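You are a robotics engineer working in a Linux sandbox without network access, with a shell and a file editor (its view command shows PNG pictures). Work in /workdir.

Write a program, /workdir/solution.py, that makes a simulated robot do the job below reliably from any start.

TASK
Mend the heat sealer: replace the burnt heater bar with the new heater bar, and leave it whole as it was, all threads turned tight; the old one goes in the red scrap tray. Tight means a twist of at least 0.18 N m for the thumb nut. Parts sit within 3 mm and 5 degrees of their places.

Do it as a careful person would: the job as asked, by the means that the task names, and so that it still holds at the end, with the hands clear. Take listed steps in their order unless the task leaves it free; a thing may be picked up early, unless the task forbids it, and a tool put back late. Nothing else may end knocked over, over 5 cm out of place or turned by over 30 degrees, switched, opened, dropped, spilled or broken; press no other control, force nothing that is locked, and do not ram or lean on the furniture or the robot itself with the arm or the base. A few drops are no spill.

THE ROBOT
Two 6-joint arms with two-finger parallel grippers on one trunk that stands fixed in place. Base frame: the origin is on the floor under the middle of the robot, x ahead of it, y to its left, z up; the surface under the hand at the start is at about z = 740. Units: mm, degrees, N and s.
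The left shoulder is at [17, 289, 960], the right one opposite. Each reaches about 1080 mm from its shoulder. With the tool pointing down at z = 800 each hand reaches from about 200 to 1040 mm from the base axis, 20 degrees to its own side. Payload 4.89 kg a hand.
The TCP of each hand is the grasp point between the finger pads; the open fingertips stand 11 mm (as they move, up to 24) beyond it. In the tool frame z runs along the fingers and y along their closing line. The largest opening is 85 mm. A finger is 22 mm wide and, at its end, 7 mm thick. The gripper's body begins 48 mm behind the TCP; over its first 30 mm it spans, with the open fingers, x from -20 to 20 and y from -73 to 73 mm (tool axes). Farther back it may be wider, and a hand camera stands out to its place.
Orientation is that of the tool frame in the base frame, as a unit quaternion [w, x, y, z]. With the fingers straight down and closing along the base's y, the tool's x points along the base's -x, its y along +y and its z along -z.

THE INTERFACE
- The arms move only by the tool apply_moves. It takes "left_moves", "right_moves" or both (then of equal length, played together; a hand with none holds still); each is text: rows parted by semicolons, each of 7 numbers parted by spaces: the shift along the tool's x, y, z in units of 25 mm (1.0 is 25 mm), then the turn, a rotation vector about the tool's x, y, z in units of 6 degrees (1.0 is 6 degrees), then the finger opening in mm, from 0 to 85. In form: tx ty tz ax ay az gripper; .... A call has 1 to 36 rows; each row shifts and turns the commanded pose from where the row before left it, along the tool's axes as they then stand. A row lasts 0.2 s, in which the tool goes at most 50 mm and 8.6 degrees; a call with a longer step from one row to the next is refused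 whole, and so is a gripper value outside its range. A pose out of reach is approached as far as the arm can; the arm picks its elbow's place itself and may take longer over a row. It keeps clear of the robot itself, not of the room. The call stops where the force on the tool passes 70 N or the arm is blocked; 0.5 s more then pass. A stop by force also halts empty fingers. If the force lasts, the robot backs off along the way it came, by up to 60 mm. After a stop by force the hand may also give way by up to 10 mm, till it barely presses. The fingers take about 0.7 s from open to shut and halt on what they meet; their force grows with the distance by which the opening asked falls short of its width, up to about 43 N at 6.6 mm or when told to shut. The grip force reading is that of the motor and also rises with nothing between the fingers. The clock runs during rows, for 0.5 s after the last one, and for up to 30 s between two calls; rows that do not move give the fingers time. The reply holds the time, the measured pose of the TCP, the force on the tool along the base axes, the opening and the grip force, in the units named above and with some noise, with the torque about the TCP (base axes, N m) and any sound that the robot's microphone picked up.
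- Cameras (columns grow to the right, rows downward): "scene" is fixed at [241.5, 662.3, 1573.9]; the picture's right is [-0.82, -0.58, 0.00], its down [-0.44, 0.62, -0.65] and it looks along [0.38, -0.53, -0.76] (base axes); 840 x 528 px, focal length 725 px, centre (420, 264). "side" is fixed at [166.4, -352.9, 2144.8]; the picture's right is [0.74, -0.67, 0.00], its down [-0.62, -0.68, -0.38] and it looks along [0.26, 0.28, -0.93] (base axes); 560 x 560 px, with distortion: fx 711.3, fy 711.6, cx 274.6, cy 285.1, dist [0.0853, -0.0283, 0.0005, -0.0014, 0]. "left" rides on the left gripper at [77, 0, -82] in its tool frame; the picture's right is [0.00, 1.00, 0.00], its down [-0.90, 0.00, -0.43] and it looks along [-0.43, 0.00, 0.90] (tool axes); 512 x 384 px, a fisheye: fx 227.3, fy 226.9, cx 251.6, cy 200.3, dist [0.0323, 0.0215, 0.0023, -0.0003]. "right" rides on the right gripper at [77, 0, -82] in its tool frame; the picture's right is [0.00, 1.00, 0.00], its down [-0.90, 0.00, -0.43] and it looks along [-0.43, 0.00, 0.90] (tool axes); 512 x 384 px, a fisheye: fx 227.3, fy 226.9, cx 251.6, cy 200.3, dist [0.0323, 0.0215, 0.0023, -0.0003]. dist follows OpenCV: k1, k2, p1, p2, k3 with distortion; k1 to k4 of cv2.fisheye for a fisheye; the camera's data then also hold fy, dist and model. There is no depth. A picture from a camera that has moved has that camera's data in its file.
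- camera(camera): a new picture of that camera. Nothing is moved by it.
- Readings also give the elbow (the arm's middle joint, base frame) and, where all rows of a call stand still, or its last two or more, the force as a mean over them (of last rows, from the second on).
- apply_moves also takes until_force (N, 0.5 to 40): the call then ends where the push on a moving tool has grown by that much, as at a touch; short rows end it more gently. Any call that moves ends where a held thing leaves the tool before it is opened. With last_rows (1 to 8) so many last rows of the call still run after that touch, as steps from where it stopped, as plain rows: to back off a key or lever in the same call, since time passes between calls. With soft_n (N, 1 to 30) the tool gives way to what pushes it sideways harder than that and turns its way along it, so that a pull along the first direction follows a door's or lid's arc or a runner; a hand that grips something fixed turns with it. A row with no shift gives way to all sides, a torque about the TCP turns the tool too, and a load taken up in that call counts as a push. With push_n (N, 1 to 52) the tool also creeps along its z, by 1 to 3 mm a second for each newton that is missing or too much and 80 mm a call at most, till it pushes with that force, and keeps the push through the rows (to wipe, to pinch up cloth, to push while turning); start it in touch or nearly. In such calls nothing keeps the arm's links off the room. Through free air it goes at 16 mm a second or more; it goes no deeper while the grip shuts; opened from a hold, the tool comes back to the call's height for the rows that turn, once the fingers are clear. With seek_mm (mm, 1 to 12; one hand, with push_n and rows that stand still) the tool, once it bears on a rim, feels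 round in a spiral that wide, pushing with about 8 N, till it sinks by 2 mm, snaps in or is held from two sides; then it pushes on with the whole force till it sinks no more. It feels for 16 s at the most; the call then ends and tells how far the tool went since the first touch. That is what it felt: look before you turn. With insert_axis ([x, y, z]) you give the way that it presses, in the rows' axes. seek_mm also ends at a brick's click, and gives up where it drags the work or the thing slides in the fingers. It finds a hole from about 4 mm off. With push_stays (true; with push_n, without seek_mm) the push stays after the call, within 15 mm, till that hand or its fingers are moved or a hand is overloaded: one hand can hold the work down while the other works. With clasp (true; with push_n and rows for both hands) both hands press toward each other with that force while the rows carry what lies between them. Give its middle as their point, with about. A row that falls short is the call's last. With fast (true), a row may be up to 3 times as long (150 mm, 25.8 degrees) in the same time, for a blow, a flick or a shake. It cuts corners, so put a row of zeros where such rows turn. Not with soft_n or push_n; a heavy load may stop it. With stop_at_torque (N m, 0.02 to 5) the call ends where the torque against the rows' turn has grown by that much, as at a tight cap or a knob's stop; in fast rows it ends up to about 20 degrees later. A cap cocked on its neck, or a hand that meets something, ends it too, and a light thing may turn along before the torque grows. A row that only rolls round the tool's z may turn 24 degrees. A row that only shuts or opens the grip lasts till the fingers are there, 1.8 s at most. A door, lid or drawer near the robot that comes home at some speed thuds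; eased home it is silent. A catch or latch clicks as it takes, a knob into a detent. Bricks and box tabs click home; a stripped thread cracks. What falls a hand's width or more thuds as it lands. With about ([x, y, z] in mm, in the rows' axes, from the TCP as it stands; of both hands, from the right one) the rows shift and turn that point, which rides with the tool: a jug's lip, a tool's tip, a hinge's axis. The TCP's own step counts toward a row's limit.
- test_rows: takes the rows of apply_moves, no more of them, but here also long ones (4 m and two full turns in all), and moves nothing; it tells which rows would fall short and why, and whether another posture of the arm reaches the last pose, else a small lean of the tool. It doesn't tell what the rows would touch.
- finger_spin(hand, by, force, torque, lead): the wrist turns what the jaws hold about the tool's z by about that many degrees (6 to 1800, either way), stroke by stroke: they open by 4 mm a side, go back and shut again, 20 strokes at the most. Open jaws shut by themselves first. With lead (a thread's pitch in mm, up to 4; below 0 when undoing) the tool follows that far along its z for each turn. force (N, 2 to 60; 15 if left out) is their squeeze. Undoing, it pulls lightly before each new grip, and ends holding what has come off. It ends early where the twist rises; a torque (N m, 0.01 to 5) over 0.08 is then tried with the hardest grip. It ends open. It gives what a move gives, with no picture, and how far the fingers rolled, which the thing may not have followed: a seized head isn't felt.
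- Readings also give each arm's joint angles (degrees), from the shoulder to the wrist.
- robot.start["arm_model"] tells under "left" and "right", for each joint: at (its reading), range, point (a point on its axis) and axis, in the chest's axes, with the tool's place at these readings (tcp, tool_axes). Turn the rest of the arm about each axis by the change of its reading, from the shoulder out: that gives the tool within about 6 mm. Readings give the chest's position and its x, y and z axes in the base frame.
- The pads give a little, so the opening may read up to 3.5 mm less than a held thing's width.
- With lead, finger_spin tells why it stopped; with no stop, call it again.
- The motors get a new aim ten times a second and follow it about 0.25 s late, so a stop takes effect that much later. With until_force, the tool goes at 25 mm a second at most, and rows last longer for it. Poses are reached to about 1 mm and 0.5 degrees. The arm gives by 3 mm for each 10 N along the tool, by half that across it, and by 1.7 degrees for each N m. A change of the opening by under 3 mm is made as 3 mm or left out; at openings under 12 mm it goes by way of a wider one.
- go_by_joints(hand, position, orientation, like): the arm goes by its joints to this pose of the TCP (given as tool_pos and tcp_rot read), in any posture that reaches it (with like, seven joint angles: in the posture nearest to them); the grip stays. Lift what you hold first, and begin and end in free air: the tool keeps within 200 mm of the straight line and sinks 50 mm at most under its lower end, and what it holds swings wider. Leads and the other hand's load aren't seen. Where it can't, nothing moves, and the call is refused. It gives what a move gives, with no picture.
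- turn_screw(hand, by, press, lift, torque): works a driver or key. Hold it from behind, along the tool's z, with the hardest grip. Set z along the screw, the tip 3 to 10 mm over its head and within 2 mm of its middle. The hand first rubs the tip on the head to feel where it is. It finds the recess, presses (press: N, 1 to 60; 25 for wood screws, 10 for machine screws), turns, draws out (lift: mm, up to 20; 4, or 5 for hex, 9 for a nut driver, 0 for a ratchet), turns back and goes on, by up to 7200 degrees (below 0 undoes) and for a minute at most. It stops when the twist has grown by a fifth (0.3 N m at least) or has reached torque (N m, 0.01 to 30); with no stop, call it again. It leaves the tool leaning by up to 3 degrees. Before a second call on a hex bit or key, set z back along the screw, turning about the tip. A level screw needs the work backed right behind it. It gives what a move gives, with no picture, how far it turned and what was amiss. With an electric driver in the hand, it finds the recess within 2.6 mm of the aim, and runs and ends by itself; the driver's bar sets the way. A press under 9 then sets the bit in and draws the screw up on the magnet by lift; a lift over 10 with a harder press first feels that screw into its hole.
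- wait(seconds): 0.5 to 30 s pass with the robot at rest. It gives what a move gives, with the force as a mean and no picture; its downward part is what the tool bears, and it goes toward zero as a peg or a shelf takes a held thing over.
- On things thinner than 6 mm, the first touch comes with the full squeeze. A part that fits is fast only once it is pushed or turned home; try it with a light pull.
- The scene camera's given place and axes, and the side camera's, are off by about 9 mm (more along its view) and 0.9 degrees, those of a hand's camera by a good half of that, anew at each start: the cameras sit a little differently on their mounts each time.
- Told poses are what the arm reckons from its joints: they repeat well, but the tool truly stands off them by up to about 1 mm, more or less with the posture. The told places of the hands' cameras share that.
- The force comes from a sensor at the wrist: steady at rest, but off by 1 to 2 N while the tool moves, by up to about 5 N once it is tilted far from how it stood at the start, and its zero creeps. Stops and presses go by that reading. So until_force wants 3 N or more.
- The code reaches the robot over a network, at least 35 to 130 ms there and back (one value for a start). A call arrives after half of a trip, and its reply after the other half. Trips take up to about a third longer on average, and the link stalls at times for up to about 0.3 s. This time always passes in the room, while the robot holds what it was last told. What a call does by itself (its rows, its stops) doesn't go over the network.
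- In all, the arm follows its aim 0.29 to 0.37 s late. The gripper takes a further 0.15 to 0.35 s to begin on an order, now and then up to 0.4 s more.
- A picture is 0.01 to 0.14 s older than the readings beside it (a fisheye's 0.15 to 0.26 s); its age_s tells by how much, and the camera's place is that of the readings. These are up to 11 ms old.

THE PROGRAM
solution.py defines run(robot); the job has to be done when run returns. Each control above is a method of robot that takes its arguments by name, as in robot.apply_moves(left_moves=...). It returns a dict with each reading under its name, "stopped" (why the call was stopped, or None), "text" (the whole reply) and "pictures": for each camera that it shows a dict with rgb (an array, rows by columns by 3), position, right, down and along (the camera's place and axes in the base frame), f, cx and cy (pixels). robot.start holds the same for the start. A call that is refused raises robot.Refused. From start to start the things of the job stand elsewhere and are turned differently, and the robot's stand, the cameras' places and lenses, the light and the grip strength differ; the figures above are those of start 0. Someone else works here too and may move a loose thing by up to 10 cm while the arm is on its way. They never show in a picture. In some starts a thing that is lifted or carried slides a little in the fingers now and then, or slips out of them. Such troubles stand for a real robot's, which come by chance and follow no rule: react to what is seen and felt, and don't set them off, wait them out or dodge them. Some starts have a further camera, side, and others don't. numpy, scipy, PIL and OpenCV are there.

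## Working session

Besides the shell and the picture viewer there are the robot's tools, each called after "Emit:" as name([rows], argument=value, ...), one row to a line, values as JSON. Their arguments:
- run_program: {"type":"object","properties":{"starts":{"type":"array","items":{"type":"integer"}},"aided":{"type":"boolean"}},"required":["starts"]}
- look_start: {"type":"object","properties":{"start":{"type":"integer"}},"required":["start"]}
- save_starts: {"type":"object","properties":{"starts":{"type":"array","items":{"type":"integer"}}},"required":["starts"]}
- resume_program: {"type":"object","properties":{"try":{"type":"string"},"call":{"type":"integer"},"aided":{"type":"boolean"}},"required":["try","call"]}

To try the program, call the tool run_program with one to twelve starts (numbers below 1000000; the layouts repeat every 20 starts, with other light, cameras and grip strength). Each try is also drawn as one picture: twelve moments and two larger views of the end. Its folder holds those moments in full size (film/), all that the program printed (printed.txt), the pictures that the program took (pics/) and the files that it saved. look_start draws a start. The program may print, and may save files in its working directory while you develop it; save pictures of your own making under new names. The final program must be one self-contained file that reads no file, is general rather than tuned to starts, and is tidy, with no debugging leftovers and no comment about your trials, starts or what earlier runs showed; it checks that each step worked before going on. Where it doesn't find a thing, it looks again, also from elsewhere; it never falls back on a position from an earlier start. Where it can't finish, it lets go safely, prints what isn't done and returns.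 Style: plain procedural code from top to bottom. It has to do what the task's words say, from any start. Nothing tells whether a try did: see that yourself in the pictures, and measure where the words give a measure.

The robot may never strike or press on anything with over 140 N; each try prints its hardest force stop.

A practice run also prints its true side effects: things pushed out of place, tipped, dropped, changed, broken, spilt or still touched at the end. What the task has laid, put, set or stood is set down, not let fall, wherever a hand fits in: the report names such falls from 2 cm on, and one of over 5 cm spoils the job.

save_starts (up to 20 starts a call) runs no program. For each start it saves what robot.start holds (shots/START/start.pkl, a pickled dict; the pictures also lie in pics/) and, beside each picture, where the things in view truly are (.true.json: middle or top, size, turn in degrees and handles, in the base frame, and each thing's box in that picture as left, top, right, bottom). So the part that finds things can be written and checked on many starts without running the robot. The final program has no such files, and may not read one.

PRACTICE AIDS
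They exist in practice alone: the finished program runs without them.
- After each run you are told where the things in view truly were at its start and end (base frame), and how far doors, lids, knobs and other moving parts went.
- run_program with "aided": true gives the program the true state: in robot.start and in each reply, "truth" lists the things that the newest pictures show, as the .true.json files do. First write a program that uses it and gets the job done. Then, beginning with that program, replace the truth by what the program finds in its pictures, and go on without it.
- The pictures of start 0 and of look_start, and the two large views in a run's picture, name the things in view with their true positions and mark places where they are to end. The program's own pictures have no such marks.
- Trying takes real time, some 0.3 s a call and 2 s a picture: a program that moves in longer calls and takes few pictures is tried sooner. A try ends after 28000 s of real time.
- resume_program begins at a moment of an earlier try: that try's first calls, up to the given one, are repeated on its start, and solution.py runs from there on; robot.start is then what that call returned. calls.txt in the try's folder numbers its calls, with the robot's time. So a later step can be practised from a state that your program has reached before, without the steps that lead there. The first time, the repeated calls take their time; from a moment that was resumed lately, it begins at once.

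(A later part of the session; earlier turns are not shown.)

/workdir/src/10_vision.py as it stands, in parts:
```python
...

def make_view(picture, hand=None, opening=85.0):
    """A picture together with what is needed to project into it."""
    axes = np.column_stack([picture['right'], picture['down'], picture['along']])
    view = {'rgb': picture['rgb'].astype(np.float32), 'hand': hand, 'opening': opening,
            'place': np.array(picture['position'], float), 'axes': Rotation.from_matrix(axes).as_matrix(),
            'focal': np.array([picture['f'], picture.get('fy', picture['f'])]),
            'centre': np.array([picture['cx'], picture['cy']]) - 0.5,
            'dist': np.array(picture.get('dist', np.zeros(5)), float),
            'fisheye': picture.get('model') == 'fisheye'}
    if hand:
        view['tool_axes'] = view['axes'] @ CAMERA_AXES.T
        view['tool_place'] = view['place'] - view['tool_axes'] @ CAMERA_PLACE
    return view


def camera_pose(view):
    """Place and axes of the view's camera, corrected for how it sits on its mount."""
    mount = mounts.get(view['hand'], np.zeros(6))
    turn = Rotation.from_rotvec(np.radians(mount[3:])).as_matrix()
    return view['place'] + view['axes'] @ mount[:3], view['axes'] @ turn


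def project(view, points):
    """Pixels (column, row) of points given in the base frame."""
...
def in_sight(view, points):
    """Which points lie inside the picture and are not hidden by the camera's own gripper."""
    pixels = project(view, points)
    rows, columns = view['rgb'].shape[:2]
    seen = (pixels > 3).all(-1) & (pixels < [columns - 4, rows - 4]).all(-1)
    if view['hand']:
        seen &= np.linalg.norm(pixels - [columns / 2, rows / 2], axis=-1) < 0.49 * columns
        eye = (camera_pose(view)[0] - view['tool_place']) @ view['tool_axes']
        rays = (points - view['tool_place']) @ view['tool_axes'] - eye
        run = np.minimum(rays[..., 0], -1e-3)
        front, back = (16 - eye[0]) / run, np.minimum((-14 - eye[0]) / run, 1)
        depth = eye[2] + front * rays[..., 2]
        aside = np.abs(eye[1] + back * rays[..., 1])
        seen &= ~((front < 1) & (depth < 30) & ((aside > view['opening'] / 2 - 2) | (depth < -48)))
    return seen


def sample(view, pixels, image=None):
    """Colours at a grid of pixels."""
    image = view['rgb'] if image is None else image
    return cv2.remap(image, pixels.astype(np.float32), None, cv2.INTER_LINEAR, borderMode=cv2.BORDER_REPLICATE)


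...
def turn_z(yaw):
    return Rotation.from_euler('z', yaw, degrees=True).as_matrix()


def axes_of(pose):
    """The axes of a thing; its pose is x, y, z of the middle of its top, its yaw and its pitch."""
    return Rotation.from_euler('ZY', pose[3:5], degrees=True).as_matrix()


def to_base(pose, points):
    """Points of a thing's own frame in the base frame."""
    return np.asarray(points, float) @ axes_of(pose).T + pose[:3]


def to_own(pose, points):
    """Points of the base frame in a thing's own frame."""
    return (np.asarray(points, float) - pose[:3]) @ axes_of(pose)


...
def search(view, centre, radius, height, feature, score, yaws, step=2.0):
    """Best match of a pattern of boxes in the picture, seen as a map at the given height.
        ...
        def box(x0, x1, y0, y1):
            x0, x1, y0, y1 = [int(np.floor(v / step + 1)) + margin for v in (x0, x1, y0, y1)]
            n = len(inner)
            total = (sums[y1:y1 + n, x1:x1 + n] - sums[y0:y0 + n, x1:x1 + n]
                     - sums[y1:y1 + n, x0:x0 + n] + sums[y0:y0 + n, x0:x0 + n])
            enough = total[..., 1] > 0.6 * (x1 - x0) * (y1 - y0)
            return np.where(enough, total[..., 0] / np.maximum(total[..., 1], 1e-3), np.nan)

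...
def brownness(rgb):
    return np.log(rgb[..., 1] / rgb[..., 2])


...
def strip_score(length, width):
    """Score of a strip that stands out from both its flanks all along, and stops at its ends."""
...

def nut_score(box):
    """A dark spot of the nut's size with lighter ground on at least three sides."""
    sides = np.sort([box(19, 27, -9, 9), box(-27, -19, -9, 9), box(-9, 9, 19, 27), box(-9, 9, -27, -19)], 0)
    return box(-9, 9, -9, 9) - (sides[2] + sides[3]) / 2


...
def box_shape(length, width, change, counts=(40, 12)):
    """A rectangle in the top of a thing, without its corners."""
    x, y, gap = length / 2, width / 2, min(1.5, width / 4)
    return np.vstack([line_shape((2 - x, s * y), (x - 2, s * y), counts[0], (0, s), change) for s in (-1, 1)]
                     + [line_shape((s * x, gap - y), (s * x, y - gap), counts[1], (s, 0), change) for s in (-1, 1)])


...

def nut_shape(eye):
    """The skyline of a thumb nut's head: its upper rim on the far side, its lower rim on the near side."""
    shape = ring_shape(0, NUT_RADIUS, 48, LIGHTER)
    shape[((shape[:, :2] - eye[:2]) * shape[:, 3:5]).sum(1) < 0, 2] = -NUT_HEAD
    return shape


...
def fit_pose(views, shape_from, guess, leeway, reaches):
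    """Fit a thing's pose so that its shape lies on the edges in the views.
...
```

```bash
cd /workdir && cat > src/00_head.py <<'E'
"""Mend the heat sealer.

Two thumb nuts hold a cover and the heater bar on two studs. The nuts and the cover come off and wait on
the table, the burnt bar goes into the scrap tray, and the new bar, the cover and the nuts go back on.
All places come from the cameras and from touch. Units are mm, degrees, N and N m.
"""
import cv2
import numpy as np
from scipy.ndimage import gaussian_filter1d
from scipy.optimize import least_squares
from scipy.spatial.transform import Rotation

UP = np.array([0.0, 0.0, 1.0])

# The robot.
OTHER = {'left': 'right', 'right': 'left'}
SIDE = {'left': 1, 'right': -1}
REST_PLACE = np.array([330.0, 560.0, 1060.0])
FINGERTIP = 23.8            # how far the shut fingertips stand beyond the TCP
HOLD = 26.5                 # how far the TCP stands over the underside of a held part
SIDEWAYS_GIVE = 0.15        # mm for each newton

# The sealer, in its own frame: the origin is on its deck midway between the studs, x points to the hinge.
USUAL_TABLE = 740.0
DECK = 56.0                 # over the table
SEALER_NEAR, SEALER_HALF, SEALER_ROUND = -130.0, 42.0, 6.0
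STUD_X, STUD_TIP = 85.0, 24.0
CARRY = 72.0                # height of the TCP at which a held part clears the studs and nuts
SEALER_BOXES = [((-130, -42, -56), (185, 42, 0)), ((-98, -13, 0), (98, 13, 31)), ((140, -30, 0), (190, 30, 70)),
                ((165, -25, 70), (260, 25, 170)), ((215, -25, 170), (330, 25, 300))]

# The parts.
PART_LENGTH, BAR_WIDTH, COVER_WIDTH = 194.0, 16.0, 23.0
STRIP_SIZE, TAPE_SIZE, BAR_HOLE = (151.0, 3.9), (142.0, 19.0), 3.3
NUT_RADIUS, NUT_HEAD, PITCH = 12.8, 11.0, 0.8
WIDTH = {'thumb nut': 25.5, 'cover': COVER_WIDTH, 'burnt bar': BAR_WIDTH, 'new bar': BAR_WIDTH}
HEIGHT = {'thumb nut': 17.0, 'cover': 14.0, 'burnt bar': 12.0, 'new bar': 12.0}
TRAY_FLOOR, TRAY_RIM = 4.0, 30.0

# Turning the nuts.
STROKE = 200.0
SEATED_TWIST, TIGHT_TWIST = 0.12, 0.28

# Pictures.
PATTERN_REACH = 180
EDGE_STRENGTH = 2.5
GOOD_FIT = 0.55
LESS_BLUE, DARKER, LIGHTER = (1, 0, -1), (-0.4, -0.2, -0.4), (0.4, 0.2, 0.4)

ATTEMPTS = 6

state = {}      # the robot, its last reply, and what is known of the work
arms = {}       # for each hand: the pose and opening last asked for, and what it holds
mounts = {}     # for each hand: how its camera sits off the stated place


class Setback(Exception):
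    """A step did not work."""


E
python3 - <<'E'
s=open('/workdir/src/10_vision.py').read()
a=s.index('def make_view'); b=s.index('def camera_pose')
s=s[:a]+'''def make_view(picture, hand=None):
    """A picture together with what is needed to project into it."""
    axes = np.column_stack([picture['right'], picture['down'], picture['along']])
    view = {'rgb': picture['rgb'].astype(np.float32), 'hand': hand,
            'place': np.array(picture['position'], float), 'axes': Rotation.from_matrix(axes).as_matrix(),
            'focal': np.array([picture['f'], picture.get('fy', picture['f'])]),
            'centre': np.array([picture['cx'], picture['cy']]) - 0.5,
            'dist': np.array(picture.get('dist', np.zeros(5)), float),
            'fisheye': picture.get('model') == 'fisheye'}
    if hand:
        view['tool_place'], view['tool_axes'] = tool_pose(hand)
        view['opening'] = reading(hand, 'grip_width')
    return view


def look(hand):
    """A new view from the hand's camera."""
    return make_view(state['robot'].camera(camera=hand)['pictures'][hand], hand)


'''+s[b:]
s=s.replace('(depth < -48)','(depth < -52)')
s=s.replace('''def nut_shape(eye):''','''def burnt_bar_shape(eye):
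    """The dark bar."""
    return box_shape(PART_LENGTH, BAR_WIDTH, LIGHTER)


def nut_shape(eye):''')
s=s.replace('''def nut_score(box):''','''def cover_score(box):
    """Two steel ends on a browner ground, with brown tape between them."""
    ends = [box(x - 9, x + 9, -9, 9) for x in (-84, 84)]
    flanks = [np.fmin(box(x - 9, x + 9, 20, 28), box(x - 9, x + 9, -28, -20)) for x in (-84, 84)]
    tape = np.minimum(box(-68, 0, -7, 7), box(0, 68, -7, 7))
    ground = np.fmax(box(-68, 68, 20, 28), box(-68, 68, -28, -20))
    return np.min([flanks[0] - ends[0], flanks[1] - ends[1], tape - np.maximum(*ends)], 0) + 0.5 * (tape - ground)


def nut_score(box):''')
s=s.replace("return np.log(rgb[..., 1] / rgb[..., 2])","return np.log(rgb[..., 0] / rgb[..., 2]).clip(-0.1, 0.8)")
s+='''

# For each part: its feature, its score and the turns to try in the search, and its shape.
LOOKS = {'thumb nut': (darkness, nut_score, [0], nut_shape),
         'cover': (brownness, cover_score, range(-90, 90, 3), cover_shape),
         'burnt bar': (darkness, strip_score(PART_LENGTH, BAR_WIDTH), range(-90, 90, 3), burnt_bar_shape),
         'new bar': (paleness, strip_score(PART_LENGTH, BAR_WIDTH), range(-90, 90, 3), new_bar_shape)}


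'''
open('/workdir/src/10_vision.py','w').write(s)
E
cat > src/05_arms.py <<'E'
# ---------------------------------------------------------------- moving the arms

def reading(hand, name):
    return np.array(state['reply'][f'{hand}_{name}'], float)


def tool_pose(hand):
    """The measured place and axes of the tool."""
    w, x, y, z = reading(hand, 'tcp_rot')
    return reading(hand, 'tool_pos'), Rotation.from_quat([x, y, z, w]).as_matrix()


def pointing_down(yaw):
    """Tool axes with the fingers straight down; at yaw 0 they close along the base's y."""
    return turn_z(yaw) @ np.diag([-1.0, 1.0, -1.0])


def yaw_of(axes):
    return np.degrees(np.arctan2(-axes[0, 1], axes[1, 1]))


def rows_to(hand, place=None, axes=None, step=30.0):
    """Rows that take the hand straight to a pose, by at most step millimetres a row."""
    arm = arms[hand]
    place = arm['place'] if place is None else np.array(place, float)
    axes = arm['axes'] if axes is None else axes
    shift, turn = place - arm['place'], Rotation.from_matrix(arm['axes'].T @ axes).as_rotvec()
    count = int(max(1, np.ceil(np.linalg.norm(shift) / step), np.ceil(np.degrees(np.linalg.norm(turn)) / 8)))
    rows = []
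    for i in range(count):
        now = arm['axes'] @ Rotation.from_rotvec(turn * i / count).as_matrix()
        rows.append([*(shift @ now / count / 25), *(np.degrees(turn) / count / 6), arm['opening']])
    if np.linalg.norm(shift) > 60:
        arm['readings'] = 0
    arm['place'], arm['axes'] = place, axes
    return rows


def rise_rows(hand, height, step=30.0):
    return rows_to(hand, arms[hand]['place'] + height * UP, step=step)


def roll_rows(hand, angle, step=23.0):
    """Rows that turn the downward tool about its own axis, anticlockwise as seen from above."""
    arm = arms[hand]
    count = int(np.ceil(abs(angle) / step))
    arm['axes'] = arm['axes'] @ turn_z(-angle)
    return [[0, 0, 0, 0, 0, -angle / count / 6, arm['opening']] for _ in range(count)]


def still_rows(hand, count=2):
    return [[0, 0, 0, 0, 0, 0, arms[hand]['opening']]] * count


def grip_rows(hand, opening):
    arms[hand]['opening'] = opening
    return still_rows(hand, 1)


def play(hand, rows, touching=False, **options):
    """Run rows and tell whether they were stopped. Losing the held part or hitting something is a setback.

    Rows are steps from the arm's own aim, which can't be read. So the record of that aim is drawn toward
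    the measured pose whenever the hand stands free.
    """
    arm = arms[hand]
    for first in range(0, len(rows), 36):
        text = '; '.join(' '.join(f'{value:.5f}' for value in row) for row in rows[first:first + 36])
        state['reply'] = state['robot'].apply_moves(**{f'{hand}_moves': text}, **options)
        stopped = state['reply']['stopped']
        if stopped:
            break
    place, axes = tool_pose(hand)
    if stopped or 'push_n' in options:
        arm.update(place=place, axes=axes, readings=0)
    elif not touching:
        arm['readings'] += 1
        weight = max(0.3, 1 / arm['readings'])
        arm['place'] = arm['place'] + weight * (place - arm['place'])
        arm['axes'] = arm['axes'] @ Rotation.from_rotvec(
            weight * Rotation.from_matrix(arm['axes'].T @ axes).as_rotvec()).as_matrix()
    if arm['holds'] and reading(hand, 'grip_width') < WIDTH[arm['holds']] / 2:
        lost, arm['holds'] = arm['holds'], None
        raise Setback(f'the {lost} slipped out of the fingers')
    if stopped and not options:
        raise Setback(f'the {hand} hand was stopped: {stopped}')
    return bool(stopped)


def go(hand, place=None, axes=None, step=30.0):
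    """Go straight to a pose through free air and come to rest."""
    play(hand, rows_to(hand, place, axes, step) + still_rows(hand))


def settle(hand, place, axes):
    """Go to a pose nearby as exactly as the arm can."""
    for height in (2, 1, 0):
        go(hand, place + height * UP, axes)


def lower(hand, height, force=5.0, step=2.0):
    """Sink to a height of the TCP, and tell whether a touch ended it first."""
    arm = arms[hand]
    return play(hand, rise_rows(hand, height - arm['place'][2], step), touching=True, until_force=force)


def grip(hand, opening):
    play(hand, grip_rows(hand, opening) + still_rows(hand, 1), touching=True)


def travel(hand, place, yaw):
    """Go to a place at a height that clears the sealer, keeping away from its hinge and raised arm."""
    sealer, arm = state['sealer'], arms[hand]
    start, goal = to_own(sealer, arm['place']), to_own(sealer, place)
    height = max(start[2], goal[2], CARRY)
    step = 18.0 if arm['holds'] else 35.0
    rows = rise_rows(hand, height - start[2], step)
    if max(start[0], goal[0]) > 50 and abs(start[1] - goal[1]) > 30:
        rows += rows_to(hand, to_base(sealer, [min(start[0], 40), start[1], height]), step=step)
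        rows += rows_to(hand, to_base(sealer, [min(goal[0], 40), goal[1], height]), pointing_down(yaw), step)
    rows += rows_to(hand, to_base(sealer, [goal[0], goal[1], height]), pointing_down(yaw), step)
    play(hand, rows + still_rows(hand, 1) + rows_to(hand, place, step=step) + still_rows(hand))


def rest(hand):
    """Take the hand up, back and out to its own side."""
    goal, place = REST_PLACE * [1, SIDE[hand], 1], arms[hand]['place']
    height = max(place[2], goal[2] - 100)
    rows = rows_to(hand, [place[0], place[1], height]) + rows_to(hand, [goal[0] + 60, place[1], height])
    play(hand, rows + rows_to(hand, goal, pointing_down(0), 40.0) + still_rows(hand))


E
cat > src/20_find.py <<'E'
# ---------------------------------------------------------------- finding things

def table_height():
    return state['sealer'][2] - DECK


def spot_sealer(view, centre, radius, step=2.0):
    """The score and rough pose of the sealer in a view."""
    return search(view, centre, radius, table_height() + DECK, blueness, sealer_score, range(-40, 41, 4), step)


def fit_sealer(view, guess):
    return fit_pose([view], sealer_shape, guess, [5, 5, 0.01, 2, 0.01], (12, 5, 2))


def find_sealer(hand, guesses):
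    """Look down on each guessed place in turn, till the sealer is seen well."""
    for guess in guesses:
        for _ in range(3):
            lookout = [min(guess[0], 620) - 10, guess[1], table_height() + 290]
            place = arms[hand]['place']
            play(hand, rows_to(hand, [min(place[0], lookout[0]), place[1], max(place[2], lookout[2] - 80)])
                 + rows_to(hand, lookout, pointing_down(0)) + still_rows(hand))
            view = look(hand)
            score, pose = spot_sealer(view, guess, 250)
            if score < 0.5:
                break
            if np.linalg.norm(pose[:2] - guess[:2]) < 45 and fit_sealer(view, pose)[1] > GOOD_FIT:
                state['sealer'] = fit_sealer(view, pose)[0]
                return
            guess = pose
    raise Setback('the sealer was not found')


def first_guesses(pictures):
    """Places to look for the sealer: those that the first pictures suggest, then all along the table."""
    found = [spot_sealer(make_view(picture, name if name in SIDE else None), (520, 0), 400, 4.0)
             for name, picture in pictures.items()]
    found = sorted([each for each in found if each[0] > 0.4], key=lambda each: -each[0])
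    return [pose for _, pose in found] + [np.array([480.0, y]) for y in (0, -200, 200)]


def calibration_views(hand):
    """Views of the sealer from several sides, each with the camera over its middle line."""
    views = []
    for x, height, yaw in [(-70, 104, 0), (-40, 94, 80), (-40, 94, -80), (-77, CARRY, 0)]:
        yaw += state['sealer'][3]
        go(hand, to_base(state['sealer'], [x, 0, height]) + turn_z(yaw) @ [77, 0, 0], pointing_down(yaw))
        views.append(look(hand))
    return views


def fit_mount(hand, views):
    """Fit the camera's seat on its mount and the sealer's pose together, and tell whether they fit."""
    pose, share = fit_pose(views, sealer_shape, np.r_[state['sealer'], np.zeros(6)],
                           [8, 8, 0.01, 3, 0.01, 5, 5, 8, 0.7, 0.7, 0.7], (20, 10, 4, 2))
    if share < 0.8:
        del mounts[hand]
        raise Setback('the views of the sealer do not agree')
    state['sealer'] = pose


def feel_deck(hand):
    """Take the height of the deck from a touch on the near thumb nut."""
    nut_top = HEIGHT['cover'] + HEIGHT['thumb nut']
    expected = to_base(state['sealer'], [-STUD_X, 0, nut_top + FINGERTIP])
    travel(hand, expected + 22 * UP, state['sealer'][3])
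    grip(hand, 0)
    if not lower(hand, expected[2] - 22, force=4, step=1.0):
        raise Setback('the thumb nut was not felt')
    state['sealer'][2] += tool_pose(hand)[0][2] - expected[2]
    play(hand, rise_rows(hand, 20) + grip_rows(hand, 40))


def bring_in(hand, guesses, feel):
    """Bring the hand over the sealer, in place of the other one, and calibrate its camera on it."""
    rest(OTHER[hand])
    find_sealer(hand, guesses)
    if hand not in mounts:
        views = calibration_views(hand)
        fit_mount(hand, views)
        if feel:
            feel_deck(hand)
            fit_mount(hand, views)


def hover(hand):
    """Stand over the middle of the sealer and measure its pose anew. Returns the view."""
    for height in (CARRY, CARRY, CARRY + 100, CARRY):
        travel(hand, to_base(state['sealer'], [0, 0, height]), state['sealer'][3])
        view = look(hand)
        pose, share = fit_sealer(view, state['sealer'])
        if share < GOOD_FIT:
            score, rough = spot_sealer(view, state['sealer'], 150)
            if score > 0.5:
                pose, share = fit_sealer(view, rough)
        if share > GOOD_FIT:
            moved = np.abs(pose - state['sealer']).max()
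            state['sealer'] = pose
            if moved < 5 and height == CARRY:
                return view
    raise Setback('the sealer was not seen')


def spot_part(view, part, centre, radius, ground):
    """The pose of a part that lies upright at the given height in a view, or None."""
    feature, score, yaws, shape = LOOKS[part]
    rough = search(view, centre, radius, ground + HEIGHT[part], feature, score, yaws, 2.0 if radius < 150 else 3.0)[1]
    if rough is None:
        return None
    pose, share = fit_pose([view], shape, rough, [5, 5, 0.01, 0.01 if len(yaws) == 1 else 3, 0.01], (6, 3, 2))
    return pose if share > GOOD_FIT else None


def lookouts(hand):
    """Places high over the table from which all the ground round the sealer is seen."""
    spots = [(20, 200), (20, 0), (20, -170), (130, 250), (-90, 300), (-110, 80), (-110, -130), (40, 400)]
    return [to_base(state['sealer'], [x, SIDE[hand] * y, 220]) for x, y in spots]


def find_part(hand, part, expected=None):
    """The pose of a part on the table: look where it is expected, then from one lookout after another."""
    places = lookouts(hand)
    if expected is not None:
        own = to_own(state['sealer'], expected[:3])
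        places.insert(0, to_base(state['sealer'], [min(own[0], 130 if abs(own[1]) > 150 else 40), own[1], 130]))
    for place in places:
        travel(hand, place, state['sealer'][3])
        pose = spot_part(look(hand), part, place, 130 if len(places) > 8 and place is places[0] else 280, table_height())
        if pose is not None:
            return pose
    raise Setback(f'the {part} was not found')


def find_tray(hand):
    """The pose of the scrap tray's rim."""
    expected = to_own(state['sealer'], state['tray'][:3])
    for place in [to_base(state['sealer'], [min(expected[0], 40), expected[1], 170])] + lookouts(hand):
        travel(hand, place, state['sealer'][3])
        if spot_tray(look(hand), place, 250):
            return
    raise Setback('the scrap tray was not found')


def spot_tray(view, centre, radius):
    """Note the pose of the tray, and tell whether the view shows it."""
    score, pose = search(view, centre, radius, table_height() + TRAY_RIM / 2, redness, tray_score, range(-90, 90, 4), 3.0)
    if score > 0.6:
        state['tray'] = pose
    return score > 0.6


def free_places(hand, part):
    """Places on bare table beside the sealer with room for the part and the fingers, the handiest first."""
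    sealer, step = state['sealer'], 4.0
    travel(hand, lookouts(hand)[0], sealer[3])
    view = look(hand)
    own = np.stack(np.broadcast_arrays(np.arange(-220, 260, step)[:, None],
                                       SIDE[hand] * np.arange(60, 520, step)[None], -DECK), -1)
    grid = to_base(sealer, own)
    seen = in_sight(view, grid)
    tones = cv2.GaussianBlur(np.log(sample(view, project(view, grid)) + 4.0), (0, 0), 0.8)
    hues = tones[..., :2] - tones[..., 1:]
    odd = np.abs(hues - np.median(hues[seen], 0)).max(-1) > 0.09
    edgy = cv2.morphologyEx(tones[..., 1], cv2.MORPH_GRADIENT, np.ones((3, 3))) > 0.35
    clutter = cv2.morphologyEx((odd | edgy).astype(np.uint8), cv2.MORPH_OPEN, np.ones((2, 2)))
    bare = np.pad(seen & (clutter == 0), 1).astype(np.uint8)
    room = step * cv2.distanceTransform(bare, cv2.DIST_L2, 5)[1:-1, 1:-1]
    if part != 'thumb nut':
        room = cv2.erode(room, np.ones((int((PART_LENGTH - 50) / step), 1)))
    cost = np.linalg.norm(own[..., :2] - [0, SIDE[hand] * 130], axis=-1) + 15 * np.maximum(60 - room, 0)
    places = []
    while len(places) < 3:
        best = np.unravel_index(np.argmin(cost), cost.shape)
        if room[best] < 35:
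            break
        places.append(grid[best])
        cost[np.linalg.norm(grid - grid[best], axis=-1) < 60] = np.inf
    if not places:
        raise Setback(f'there is no free place for the {part}')
    return places


def held_pose(view, part):
    """The pose of the part between the fingers."""
    yaw = yaw_of(view['tool_axes'])
    best, nominal = (None, 0), view['tool_place'] + (HEIGHT[part] - HOLD) * UP
    leeway = [3, 2, 1, 0.01, 1] if part == 'thumb nut' else [4, 2, 4, 1, 4]
    for slide, pitch in [(0, 0), (6, 0), (-6, 0), (0, 8), (0, -8), (13, 0), (-13, 0), (0, 16), (0, -16)]:
        guess = np.r_[nominal + turn_z(yaw) @ [slide, 0, 0], yaw, pitch]
        best = max(best, fit_pose([view], LOOKS[part][3], guess, leeway, (9, 4, 2, 2)), key=lambda fit: fit[1])
        if best[1] > 0.8:
            break
    if best[1] < GOOD_FIT:
        raise Setback(f'the {part} does not sit well in the fingers')
    return best[0]


E
cat > src/30_handle.py <<'E'
# ---------------------------------------------------------------- picking up and setting down

def clearance(place, yaw, opening):
    """The least distance from the gripper and its camera to the sealer, with the TCP at a place."""
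    half = opening / 2
    sections = [(11, half + 8, 23), (13, half + 13, -5), (16, half + 24, -15), (18, half + 32, -24),
                (18, half + 34, -34), (20, max(63, half + 32), -60), (45, 45, -100), (50, 50, -200)]
    points = [(sx * x, sy * y, z) for x, y, z in sections for sx in (-1, 0, 1) for sy in (-1, 0, 1)]
    points += [(x, y, z) for x in (60, 100) for y in (-20, 20) for z in (-62, -100)]
    own = to_own(state['sealer'], place + np.array(points) @ pointing_down(yaw).T)
    return min(np.maximum(low - own, own - high).max(1).min() for low, high in np.array(SEALER_BOXES, float))


def plan_grip(part, pose):
    """The place and yaw for a grip on a part on the table, and whether it is at the part's middle."""
    ahead = state['sealer'][3]
    if part == 'thumb nut':
        options = [(0, ahead + turn) for turn in range(-90, 91, 15)]
    else:
        turn = (pose[3] - ahead + 90) % 180 - 90
        options = [(along, ahead + each) for along in (0, 20, -20, 40, -40, 60, -60, 85, -85)
                   for each in (turn, turn - 180 * np.sign(turn)) if abs(each) < 120]
    grips = []
    for along, yaw in options:
        place = to_base(pose, [along, 0, HOLD - HEIGHT[part]])
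        room = clearance(place, yaw, WIDTH[part] + 10)
        grips.append((min(room, 4) - 0.02 * abs(along) - 0.002 * abs(yaw - ahead), place, yaw, along == 0))
    return max(grips, key=lambda each: each[0])[1:]


def take_hold(hand, part):
    """Shut the fingers and check that the part is between them."""
    grip(hand, 0)
    if abs(reading(hand, 'grip_width') - WIDTH[part]) > 2.5:
        grip(hand, WIDTH[part] + 10)
        raise Setback(f'the fingers did not close on the {part}')
    arms[hand]['holds'] = part


def let_go(hand):
    """Open the fingers a little and draw them up from the part."""
    part, arms[hand]['holds'] = arms[hand]['holds'], None
    grip(hand, WIDTH[part] + 9)
    go(hand, arms[hand]['place'] + 35 * UP)


def reach_round(hand, part, place, yaw):
    """Sink the opened fingers round a part, with the TCP ending at a place."""
    play(hand, grip_rows(hand, WIDTH[part] + 10) + rows_to(hand, place + 28 * UP, pointing_down(yaw)) + still_rows(hand))
    go(hand, place + 24 * UP, pointing_down(yaw))
    if lower(hand, place[2], force=6, step=3.0):
        go(hand, arms[hand]['place'] + 30 * UP)
        raise Setback(f'the fingers met something on their way to the {part}')


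def pick_up(hand, part, expected):
    """Find a part on the table and take it by its middle."""
    pose = find_part(hand, part, expected)
    for _ in range(5):
        place, yaw, centred = plan_grip(part, pose)
        grip(hand, 45)
        travel(hand, place + 65 * UP, yaw)
        seen = spot_part(look(hand), part, pose, 120, table_height())
        if seen is None:
            pose = find_part(hand, part, pose)
            continue
        moved, pose = np.linalg.norm(seen[:2] - pose[:2]), seen
        place, turned, centred = plan_grip(part, pose)
        if moved > 8 or abs(turned - yaw) > 16:
            continue
        state['last seen'] = pose
        reach_round(hand, part, place, turned)
        take_hold(hand, part)
        if centred:
            return
        raise Setback(f'the {part} lies too near the sealer')
    raise Setback(f'the {part} was not reached')


def set_down(hand, place, yaw):
    """Lower the held part till it rests, and tell how much higher than the given place that is."""
    travel(hand, place + (HOLD + 30) * UP, yaw)
    if not lower(hand, place[2] + HOLD + 7, force=6, step=4.0):
        lower(hand, place[2] + HOLD - 5, force=5, step=1.5)
    return tool_pose(hand)[0][2] - HOLD - place[2]


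def lay_aside(hand, places):
    """Set the held part on the table at the first of the places that proves free. Returns that place."""
    for place in places:
        if set_down(hand, place, state['sealer'][3]) < 9:
            break
    let_go(hand)
    return place


E
cat > src/40_steps.py <<'E'
# ---------------------------------------------------------------- work on the studs

def stud_place(stud, height):
    return to_base(state['sealer'], [*state['studs'][stud], height])


def recentre(hand, centre):
    """Shift the middle of the strokes by what the sideways force at the end of a stroke tells."""
    force = reading(hand, 'wrist_force') @ turn_z(state['sealer'][3])
    return centre + turn_z(state['sealer'][3]) @ np.clip(SIDEWAYS_GIVE * force * [0.6, 0.3, 0], -0.7, 0.7)


def unscrew(hand, stud):
    """Turn a thumb nut off its stud and lift it clear."""
    hover(hand)
    ahead = state['sealer'][3]
    centre = stud_place(stud, HEIGHT['cover'] + HOLD + 0.5 + state['risen'][stud])
    travel(hand, centre + 28 * UP, ahead - STROKE / 2)
    reach_round(hand, 'thumb nut', centre, ahead - STROKE / 2)
    for _ in range(24):
        take_hold(hand, 'thumb nut')
        rise = PITCH * STROKE / 360
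        play(hand, roll_rows(hand, STROKE) + rise_rows(hand, rise) + still_rows(hand, 3), touching=True)
        state['risen'][stud] = min(state['risen'][stud] + rise, 5.0)
        centre, before = recentre(hand, centre) + rise * UP, reading(hand, 'wrist_force')[2]
        play(hand, rise_rows(hand, 2.5) + still_rows(hand, 3), touching=True)
        if before - reading(hand, 'wrist_force')[2] < 2.0:
            if not play(hand, rise_rows(hand, 12, 1.5), until_force=4):
                hover(hand)
                state['studs'][stud] = to_own(state['sealer'], centre)[:2]
                return
        arms[hand]['holds'] = None
        play(hand, rows_to(hand, centre) + grip_rows(hand, 35) + roll_rows(hand, -STROKE) + still_rows(hand, 1))
        play(hand, rows_to(hand, centre, pointing_down(ahead - STROKE / 2)) + still_rows(hand, 1))
    raise Setback('the thumb nut does not come off')


def lift_off(hand, part):
    """Take the cover or the burnt bar by its middle and draw it up off the studs."""
    grip(hand, WIDTH[part] + 10)
    hover(hand)
    reach_round(hand, part, to_base(state['sealer'], [0, 0, HOLD]), state['sealer'][3])
    take_hold(hand, part)
    if play(hand, rise_rows(hand, STUD_TIP + 6, 3.0), until_force=12):
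        raise Setback(f'the {part} sticks on the studs')


def circle_rows(hand, radius):
    """Rows that take the hand once round a small level circle about its place."""
    middle, rows = arms[hand]['place'], []
    for angle in np.linspace(0, 2 * np.pi, 11):
        rows += rows_to(hand, middle + radius * np.array([np.cos(angle), np.sin(angle), 0]))
    return rows + rows_to(hand, middle)


def slide_on(hand, goal, axes, clear, radii):
    """Lower the held part onto the studs from clear millimetres over the TCP's goal; tell whether it got there.

    Where it is caught, it is rubbed round in growing circles under a light push.
    """
    settle(hand, goal + clear * UP, axes)
    for radius in (0, *radii):
        if radius:
            caught = tool_pose(hand)[0][2]
            go(hand, [goal[0], goal[1], caught + 2], axes)
            play(hand, rows_to(hand, [goal[0], goal[1], caught - 1.5], axes, 1.0) + circle_rows(hand, radius),
                 touching=True)
        lower(hand, goal[2] - 3, force=4, step=0.7)
        if tool_pose(hand)[0][2] < goal[2] + 2.5:
            return True
    return False


def seat_strip(hand, part):
    """Put the held bar or cover over both studs, down on its seat."""
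    for _ in range(4):
        pose = held_pose(hover(hand), part)
        place, axes = tool_pose(hand)
        seat = np.r_[to_base(state['sealer'], [0, 0, HEIGHT[part]]), state['sealer'][3:]]
        if abs(pose[4]) > 12 or np.abs(to_own(pose, place) - [0, 0, HOLD - HEIGHT[part]]).max() > 12:
            raise Setback(f'the {part} has slid too far in the fingers')
        goal, axes = to_base(seat, to_own(pose, place)), axes_of(seat) @ axes_of(pose).T @ axes
        if slide_on(hand, goal, axes, STUD_TIP + 4, (0.7, 0.7, 1.2)):
            let_go(hand)
            return
        go(hand, goal + (STUD_TIP + 10) * UP)
    raise Setback(f'the {part} does not go onto the studs')


def is_seated(hand, part):
    """Whether the bar or the cover is seen on its seat."""
    seat = np.r_[to_base(state['sealer'], [0, 0, HEIGHT[part]]), state['sealer'][3:]]
    grip(hand, 45)
    pose, share = fit_pose([hover(hand)], LOOKS[part][3], seat, [3, 3, 4, 1, 2], (8, 4, 2))
    return share > GOOD_FIT and np.abs(pose - seat).max() < 3


def start_nut(hand, stud):
    """Put the held nut over its stud, down to the start of the thread."""
    reference = to_own(held_pose(look(hand), 'thumb nut'), tool_pose(hand)[0])
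    for _ in range(3):
        pose = held_pose(hover(hand), 'thumb nut')
        slid = (to_own(pose, tool_pose(hand)[0]) - reference) * [1, 0, 0]
        goal = stud_place(stud, HEIGHT['cover'] + 4.5 + HOLD) + axes_of(state['sealer']) @ slid
        travel(hand, goal + 15 * UP, state['sealer'][3])
        if slide_on(hand, goal, pointing_down(state['sealer'][3]), 9, (0.8, 1.5, 2.2)):
            return
        go(hand, goal + 15 * UP)
    raise Setback('the thumb nut does not go onto its stud')


def twist(hand):
    """The twist with which the nut resists a clockwise turn."""
    return reading(hand, 'torque')[2]


def screw_down(hand, stud):
    """Turn a started nut down its stud and tighten it."""
    ahead = state['sealer'][3]
    centre = stud_place(stud, HEIGHT['cover'] + 5.0 + HOLD)
    lowest = centre[2] - 4.5
    for _ in range(24):
        arms[hand]['holds'] = None
        play(hand, grip_rows(hand, 35) + rows_to(hand, centre)
             + roll_rows(hand, ahead + STROKE / 2 - yaw_of(arms[hand]['axes'])) + still_rows(hand, 1))
        play(hand, rows_to(hand, centre, pointing_down(ahead + STROKE / 2)) + still_rows(hand, 1))
        take_hold(hand, 'thumb nut')
        if play(hand, roll_rows(hand, -STROKE, 15.0) + still_rows(hand), touching=True, stop_at_torque=SEATED_TWIST):
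            break
        centre = recentre(hand, centre)
        centre[2] = max(centre[2] - PITCH * STROKE / 360, lowest)
    else:
        raise Setback('the thumb nut does not come down on the cover')
    arms[hand]['holds'] = None
    play(hand, grip_rows(hand, 35) + rows_to(hand, centre)
         + roll_rows(hand, ahead + STROKE / 2 - yaw_of(arms[hand]['axes'])) + still_rows(hand, 3))
    zero = twist(hand)
    take_hold(hand, 'thumb nut')
    twists = []
    for _ in range(20):
        play(hand, roll_rows(hand, -8) + still_rows(hand, 3), touching=True)
        twists.append(twist(hand) - zero)
        if np.mean(twists[-2:]) > TIGHT_TWIST:
            break
    print('twists', np.round(twists, 2))
    let_go(hand)


# ---------------------------------------------------------------- the job

def clear_hand(hand):
    """After a setback, lay what the hand holds on the table, and open it."""
    if arms[hand]['holds']:
        state['last seen'] = lay_aside(hand, state['free'])
    grip(hand, 40)


def persist(hand, step, *arguments):
    """Do a step, trying again after each setback."""
    for attempt in range(ATTEMPTS):
        try:
            if attempt:
                clear_hand(hand)
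            return step(hand, *arguments)
        except Setback as setback:
            print(f'Setback: {setback}.')
    raise Setback(f'{ATTEMPTS} attempts failed')


def remove_nut(hand, stud):
    state['free'] = free_places(hand, 'thumb nut')
    unscrew(hand, stud)
    return lay_aside(hand, state['free'])


def remove_cover(hand):
    state['free'] = free_places(hand, 'cover')
    lift_off(hand, 'cover')
    return lay_aside(hand, state['free'])


def scrap_bar(hand):
    find_tray(hand)
    lift_off(hand, 'burnt bar')
    tray = state['tray']
    set_down(hand, np.r_[tray[:2], table_height() + TRAY_FLOOR], tray[3])
    let_go(hand)


def fit_strip(hand, part, expected):
    state['free'] = free_places(hand, part)
    pick_up(hand, part, expected)
    seat_strip(hand, part)
    if not is_seated(hand, part):
        raise Setback(f'the {part} is not on its seat')


def fit_nut(hand, stud, expected):
    pick_up(hand, 'thumb nut', expected)
    start_nut(hand, stud)
    screw_down(hand, stud)


def run(robot):
    state.clear()
    mounts.clear()
    state.update(robot=robot, reply=robot.start, sealer=np.array([0, 0, USUAL_TABLE + DECK, 0, 0]),
                 studs=[(-STUD_X, 0), (STUD_X, 0)], risen=[0, 0], free=[])
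    for hand in SIDE:
        place, axes = tool_pose(hand)
        arms[hand] = {'place': place, 'axes': axes, 'opening': 85, 'readings': 0, 'holds': None}
    worker, helper = 'right', 'left'
    try:
        guesses = first_guesses(robot.start['pictures'])
        persist(worker, bring_in, guesses, True)
        state['tray'] = np.r_[to_base(state['sealer'], [0, 250, 0]), 0, 0]
        nuts = [persist(worker, remove_nut, stud) for stud in (0, 1)]
        cover = persist(worker, remove_cover)
        persist(helper, bring_in, [state['sealer']], False)
        persist(helper, scrap_bar)
        persist(worker, bring_in, [state['sealer']], False)
        persist(worker, fit_strip, 'new bar', None)
        persist(worker, fit_strip, 'cover', cover)
        for stud in (0, 1):
            persist(worker, fit_nut, stud, nuts[stud])
        rest(worker)
    except Setback as setback:
        print(f'Not finished: {setback}.')
E
cat > dev.py <<'E'


# ---- development logging (not part of the final program)
import pickle, functools, traceback
np.set_printoptions(precision=2, suppress=True, linewidth=200)
LOG = open('log.txt', 'w'); VIEWS = []; CALLS = [0]
def log(*a):
    print('[%d t%.0f]' % (CALLS[0], state['reply']['time']), *a, file=LOG, flush=True)
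def _short(v):
    if isinstance(v, dict): return 'view'
    if isinstance(v, (list, tuple)): return '(' + ', '.join(_short(x) for x in v[:4]) + ')'
    if isinstance(v, (float, np.floating)): return '%.2f' % v
    if callable(v): return v.__name__
    return str(v)
def _truth(): return state['reply'].get('truth') or []
def _wrap(name, before=False):
    f = globals()[name]
    @functools.wraps(f)
    def g(*a, **k):
        if before: log('>>', name, _short(a))
        r = f(*a, **k)
        log('  ', name, '' if before else _short(a), '->', _short(r)); return r
    globals()[name] = g
for _n in DEV_STEPS if 'DEV_STEPS' in globals() else 'bring_in remove_nut remove_cover scrap_bar fit_strip fit_nut pick_up lay_aside clear_hand screw_down start_nut seat_strip slide_on'.split():
    if _n in globals(): _wrap(_n, True)
for _n in 'fit_pose spot_part held_pose is_seated free_places plan_grip set_down spot_tray spot_sealer'.split():
    if _n in globals(): _wrap(_n)
class _Robot:
    def __init__(s, r): s.r = r; s.start = r.start; s.Refused = r.Refused
    def camera(s, camera):
        r = s.r.camera(camera=camera); CALLS[0] += 1
        p = dict(r['pictures'][camera]); p['rgb'] = cv2.imencode('.png', p['rgb'])[1]
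        VIEWS.append(dict(call=CALLS[0], hand=camera, pic=p, truth=r.get('truth'), mounts=dict(mounts), sealer=state['sealer'].copy(),
                          read={k: v for k, v in state['reply'].items() if k not in ('pictures', 'truth', 'arm_model')}))
        log('camera', camera, [(t['name'][:7], t['centre'], t.get('yaw'), t.get('tilt')) for t in r.get('truth') or [] if 'centre' in t and t['name'][:3] in ('new', 'bur', 'jaw', 'thu')])
        return r
    def apply_moves(s, **k):
        r = s.r.apply_moves(**k); CALLS[0] += 1
        h = 'left' if 'left_moves' in k else 'right'; q = r[h + '_tcp_rot']
        R = Rotation.from_quat([q[1], q[2], q[3], q[0]]).as_matrix()
        extra = [l[:120] for l in r['text'].split('\n') if not l.startswith(('time', 'left', 'right', 'chest', 'stopped'))]
        print('[%d t%.0f]' % (CALLS[0], r['time']), h[0], 'n%d' % (k[h + '_moves'].count(';') + 1), {a: b for a, b in k.items() if 'moves' not in a} or '',
              r[h + '_tool_pos'], 'e', np.round(np.array(r[h + '_tool_pos']) - arms[h]['place'], 1), 'yaw%.1f' % yaw_of(R), 'F', r[h + '_wrist_force'], 'T', r[h + '_torque'], 'w', r[h + '_grip_width'],
              (r['stopped'] or '')[:70], extra or '', file=LOG, flush=True)
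        return r
_run = run
def run(robot):
    try: _run(_Robot(robot))
    except Exception: print(traceback.format_exc()[-900:])
    finally:
        print('time', state['reply']['time'], 'calls', CALLS[0]); pickle.dump(VIEWS, open('views.pkl', 'wb'))
E
cat > build.sh <<'E'
#!/bin/bash
cd /workdir; cat src/*.py > final.py
if [ "$1" = final ]; then cp final.py solution.py; else cat final.py dev.py > solution.py; fi
python3 -m pyflakes final.py 2>/dev/null; python3 -c "import final"; wc -l final.py
E
chmod +x build.sh; ./build.sh; grep -n "twist\|torque" -r runs/009_start0/printed.txt runs/01[01]_start0/printed.txt | head -5; head -30 runs/011_start0/printed.txt | cut -c1-200
```

```text
1031 final.py
runs/009_start0/printed.txt:13:s11 [444.3, -100.5, 833.4] yaw 60.0 [-0.1, 0.1, 0.2] [-0.1, 0.06, -0.05] t 772.3 stopped in row 3 (right hand): the torque grew by the amount []
runs/010_start0/printed.txt:14:s10 [444.2, -100.4, 837.1] yaw 33.1 [0.2, -0.6, -0.1] [0.25, 0.2, -0.07] t 750.4 stopped in row 5 (right hand): the torque grew by the amount 
runs/011_start0/printed.txt:6:spin z 837.4 yaw -10.4 Tz 0.01 nut [-167.0] t 860.6 the twist at the wrist rose to the torque asked for ['fingers rolled: 0.0', 'strokes: 2']
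s z 837.2 yaw -100.0 Tz 0.03 nut [-49.0] t 741.0  
regrip z 837.3 yaw 100.2 Tz 0.03 nut [-49.0] t 745.3  
95 0.03 0.01 [-54.0] ; 90 0.01 0.01 [-59.0] ; 86 0.03 0.03 [-64.0] ; 80 0.02 0.02 [-69.0] ; 75 0.02 0.01 [-74.0] ; 70 0.03 0.01 [-79.0] ; 65 0.04 0.04 [-84.0] ; 60 0.03 0.02 [-89.0] ; 55 0.03 0.03 [-9
open z 838.7 yaw 50.3 Tz -0.01 nut [-166.0] t 838.8  
spin z 837.4 yaw -9.9 Tz 0.01 nut [-167.0] t 847.0  ['fingers rolled: 60.0', 'strokes: 1']
spin z 837.4 yaw -10.4 Tz 0.01 nut [-167.0] t 860.6 the twist at the wrist rose to the torque asked for ['fingers rolled: 0.0', 'strokes: 2']
regrip z 837.5 yaw -10.3 Tz 0.02 nut [-167.0] t 862.0  
-7 -0.05 [-167.0] ; -4 -0.12 [-167.0] ; -2 -0.13 [-167.0] ; 1 -0.29 [-166.0] ; 4 -0.36 [-165.0] ; 7 -0.33 [-162.0] ; 10 -0.33 [-159.0] ; 13 -0.38 [-157.0] ; 16 -0.24 [-154.0] ; 19 -0.22 [-151.0] ; 22 
```

```bash
cd /workdir && wc -l src/*
```

```text
   60 src/00_head.py
  132 src/05_arms.py
  317 src/10_vision.py
  198 src/20_find.py
   96 src/30_handle.py
  228 src/40_steps.py
 1031 total
```

Emit:
run_program(starts=[0,1,12,18], aided=true)

```text
start 0: the program ran to its end; ended at 719 s after 345 calls; force stops 0; side effects: none; picture: runs/013_start0/film.png
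truly, at the start (base frame, mm): new heater bar middle [484.0, -267.0, 746.0], turned 135.0 degrees; jaw cover middle [530.0, -100.0, 803.0], turned -90.0 degrees; thumb nut middle [445.0, -100.0, 818.0], turned -90.0 degrees; thumb nut middle [615.0, -100.0, 818.0], turned -90.0 degrees; red scrap tray top [540.0, 160.0, 744.0], turned -90.0 degrees; heat sealer arm middle [776.0, -100.0, 986.0], turned to 120.0 degrees (shut 0.0, open 120.0); red scrap tray middle [540.0, 160.0, 755.0], turned -90.0 degrees; returned heat sealer middle [558.0, -100.0, 801.0], turned -90.0 degrees; leaflet middle [881.0, 263.0, 873.0], turned -87.0 degrees
truly, at the end (base frame, mm): new heater bar middle [530.0, -100.0, 802.0], turned 90.0 degrees; jaw cover middle [539.0, -401.0, 747.0], turned -90.0 degrees; thumb nut middle [575.0, -292.0, 748.0], turned -152.0 degrees; thumb nut middle [442.0, -217.0, 748.0], turned -151.0 degrees; burnt heater bar middle [546.0, 159.0, 750.0], turned -88.0 degrees; red scrap tray top [540.0, 160.0, 744.0], turned -90.0 degrees
truly, parts that move: heat sealer arm turns from 0 (shut) to 120 (open) degrees: 120 at the start, 120 to 120 on the way, 120 at the end
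Setback: the cover was not found.
Setback: the cover was not found.
Setback: the cover was not found.
Setback: the cover was not found.
Setback: the cover was not found.
Setback: the cover was not found.
Not finished: 6 attempts failed.
time 719.3 calls 345

start 1: the program ran to its end; ended at 720 s after 345 calls; force stops 0; side effects: none; picture: runs/013_start1/film.png
truly, at the start (base frame, mm): new heater bar middle [596.0, -235.0, 746.0], turned -63.0 degrees; jaw cover middle [530.0, -50.0, 803.0], turned -90.0 degrees; thumb nut middle [445.0, -50.0, 818.0], turned -90.0 degrees; thumb nut middle [615.0, -50.0, 818.0], turned -90.0 degrees; red scrap tray top [540.0, 210.0, 744.0], turned -90.0 degrees; red scrap tray middle [540.0, 210.0, 755.0], turned -90.0 degrees; heat sealer arm middle [776.0, -50.0, 986.0], turned to 120.0 degrees (shut 0.0, open 120.0); leaflet middle [907.0, 340.0, 873.0], turned -97.0 degrees; returned heat sealer middle [558.0, -50.0, 801.0], turned -90.0 degrees
truly, at the end (base frame, mm): new heater bar middle [529.0, -50.0, 802.0], turned -90.0 degrees; jaw cover middle [530.0, -350.0, 747.0], turned -90.0 degrees; thumb nut middle [529.0, -178.0, 748.0], turned -151.0 degrees; thumb nut middle [458.0, -179.0, 748.0], turned -150.0 degrees; burnt heater bar middle [545.0, 208.0, 750.0], turned -92.0 degrees; red scrap tray top [540.0, 210.0, 744.0], turned -90.0 degrees
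truly, parts that move: heat sealer arm turns from 0 (shut) to 120 (open) degrees: 120 at the start, 120 to 120 on the way, 120 at the end
Setback: the cover was not found.
Setback: the cover was not found.
Setback: the cover was not found.
Setback: the cover was not found.
Setback: the cover was not found.
Setback: the cover was not found.
Not finished: 6 attempts failed.
time 719.7 calls 345

start 12: the program ran to its end; ended at 933 s after 491 calls; force stops 0; side effects: none; picture: runs/013_start12/film.png
truly, at the start (base frame, mm): new heater bar middle [668.0, 41.0, 746.0], turned 104.0 degrees; jaw cover middle [580.0, -50.0, 803.0], turned -90.0 degrees; thumb nut middle [495.0, -50.0, 818.0], turned -90.0 degrees; thumb nut middle [665.0, -50.0, 818.0], turned -90.0 degrees; red scrap tray top [590.0, 210.0, 744.0], turned -90.0 degrees; red scrap tray middle [590.0, 210.0, 755.0], turned -90.0 degrees; heat sealer arm middle [826.0, -50.0, 986.0], turned to 120.0 degrees (shut 0.0, open 120.0); leaflet middle [843.0, 380.0, 873.0], turned -92.0 degrees; returned heat sealer middle [607.0, -50.0, 801.0], turned -90.0 degrees
truly, at the end (base frame, mm): new heater bar middle [580.0, -50.0, 802.0], turned 90.0 degrees; jaw cover middle [581.0, -257.0, 747.0], turned -90.0 degrees; thumb nut middle [582.0, -176.0, 748.0], turned -151.0 degrees; thumb nut middle [513.0, -177.0, 748.0], turned -149.0 degrees; burnt heater bar middle [595.0, 210.0, 750.0], turned -92.0 degrees; red scrap tray top [590.0, 210.0, 744.0], turned -90.0 degrees; heat sealer arm middle [826.0, -50.0, 986.0], turned to 120.0 degrees (shut 0.0, open 120.0)
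truly, parts that move: heat sealer arm turns from 0 (shut) to 120 (open) degrees: 120 at the start, 120 to 120 on the way, 120 at the end
Setback: the sealer was not found.
Setback: the new bar was not found.
Setback: the new bar was not found.
Setback: the new bar was not found.
Setback: the new bar was not found.
Setback: the new bar lies too near the sealer.
Setback: the cover was not found.
Setback: the cover was not found.
Setback: the cover was not found.
Setback: the cover was not found.
Setback: the cover was not found.
Setback: the cover was not found.
Not finished: 6 attempts failed.
time 933.2 calls 491

start 18: the program ran to its end; ended at 693 s after 351 calls; force stops 0; side effects: none; picture: runs/013_start18/film.png
truly, at the start (base frame, mm): new heater bar middle [619.0, -358.0, 746.0], turned 68.0 degrees; jaw cover middle [530.0, -100.0, 803.0], turned -90.0 degrees; thumb nut middle [445.0, -100.0, 818.0], turned -90.0 degrees; thumb nut middle [615.0, -100.0, 818.0], turned -90.0 degrees; burnt heater bar middle [530.0, -100.0, 802.0], turned -90.0 degrees; red scrap tray top [540.0, 160.0, 744.0], turned -90.0 degrees; red scrap tray middle [540.0, 160.0, 755.0], turned -90.0 degrees; heat sealer arm middle [776.0, -100.0, 986.0], turned to 120.0 degrees (shut 0.0, open 120.0); returned heat sealer middle [558.0, -100.0, 801.0], turned -90.0 degrees; leaflet middle [809.0, 299.0, 873.0], turned -92.0 degrees
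truly, at the end (base frame, mm): new heater bar middle [530.0, -100.0, 802.0], turned 90.0 degrees; jaw cover middle [487.0, -408.0, 747.0], turned -90.0 degrees; thumb nut middle [531.0, -227.0, 748.0], turned -135.0 degrees; thumb nut middle [461.0, -227.0, 748.0], turned -150.0 degrees; burnt heater bar middle [544.0, 161.0, 750.0], turned -88.0 degrees; red scrap tray top [540.0, 160.0, 744.0], turned -90.0 degrees; heat sealer arm middle [776.0, -100.0, 986.0], turned to 120.0 degrees (shut 0.0, open 120.0)
truly, parts that move: heat sealer arm turns from 0 (shut) to 120 (open) degrees: 120 at the start, 120 to 120 on the way, 120 at the end
Setback: the cover was not found.
Setback: the cover was not found.
Setback: the cover was not found.
Setback: the cover was not found.
Setback: the cover was not found.
Setback: the cover was not found.
Not finished: 6 attempts failed.
time 692.9 calls 351
```

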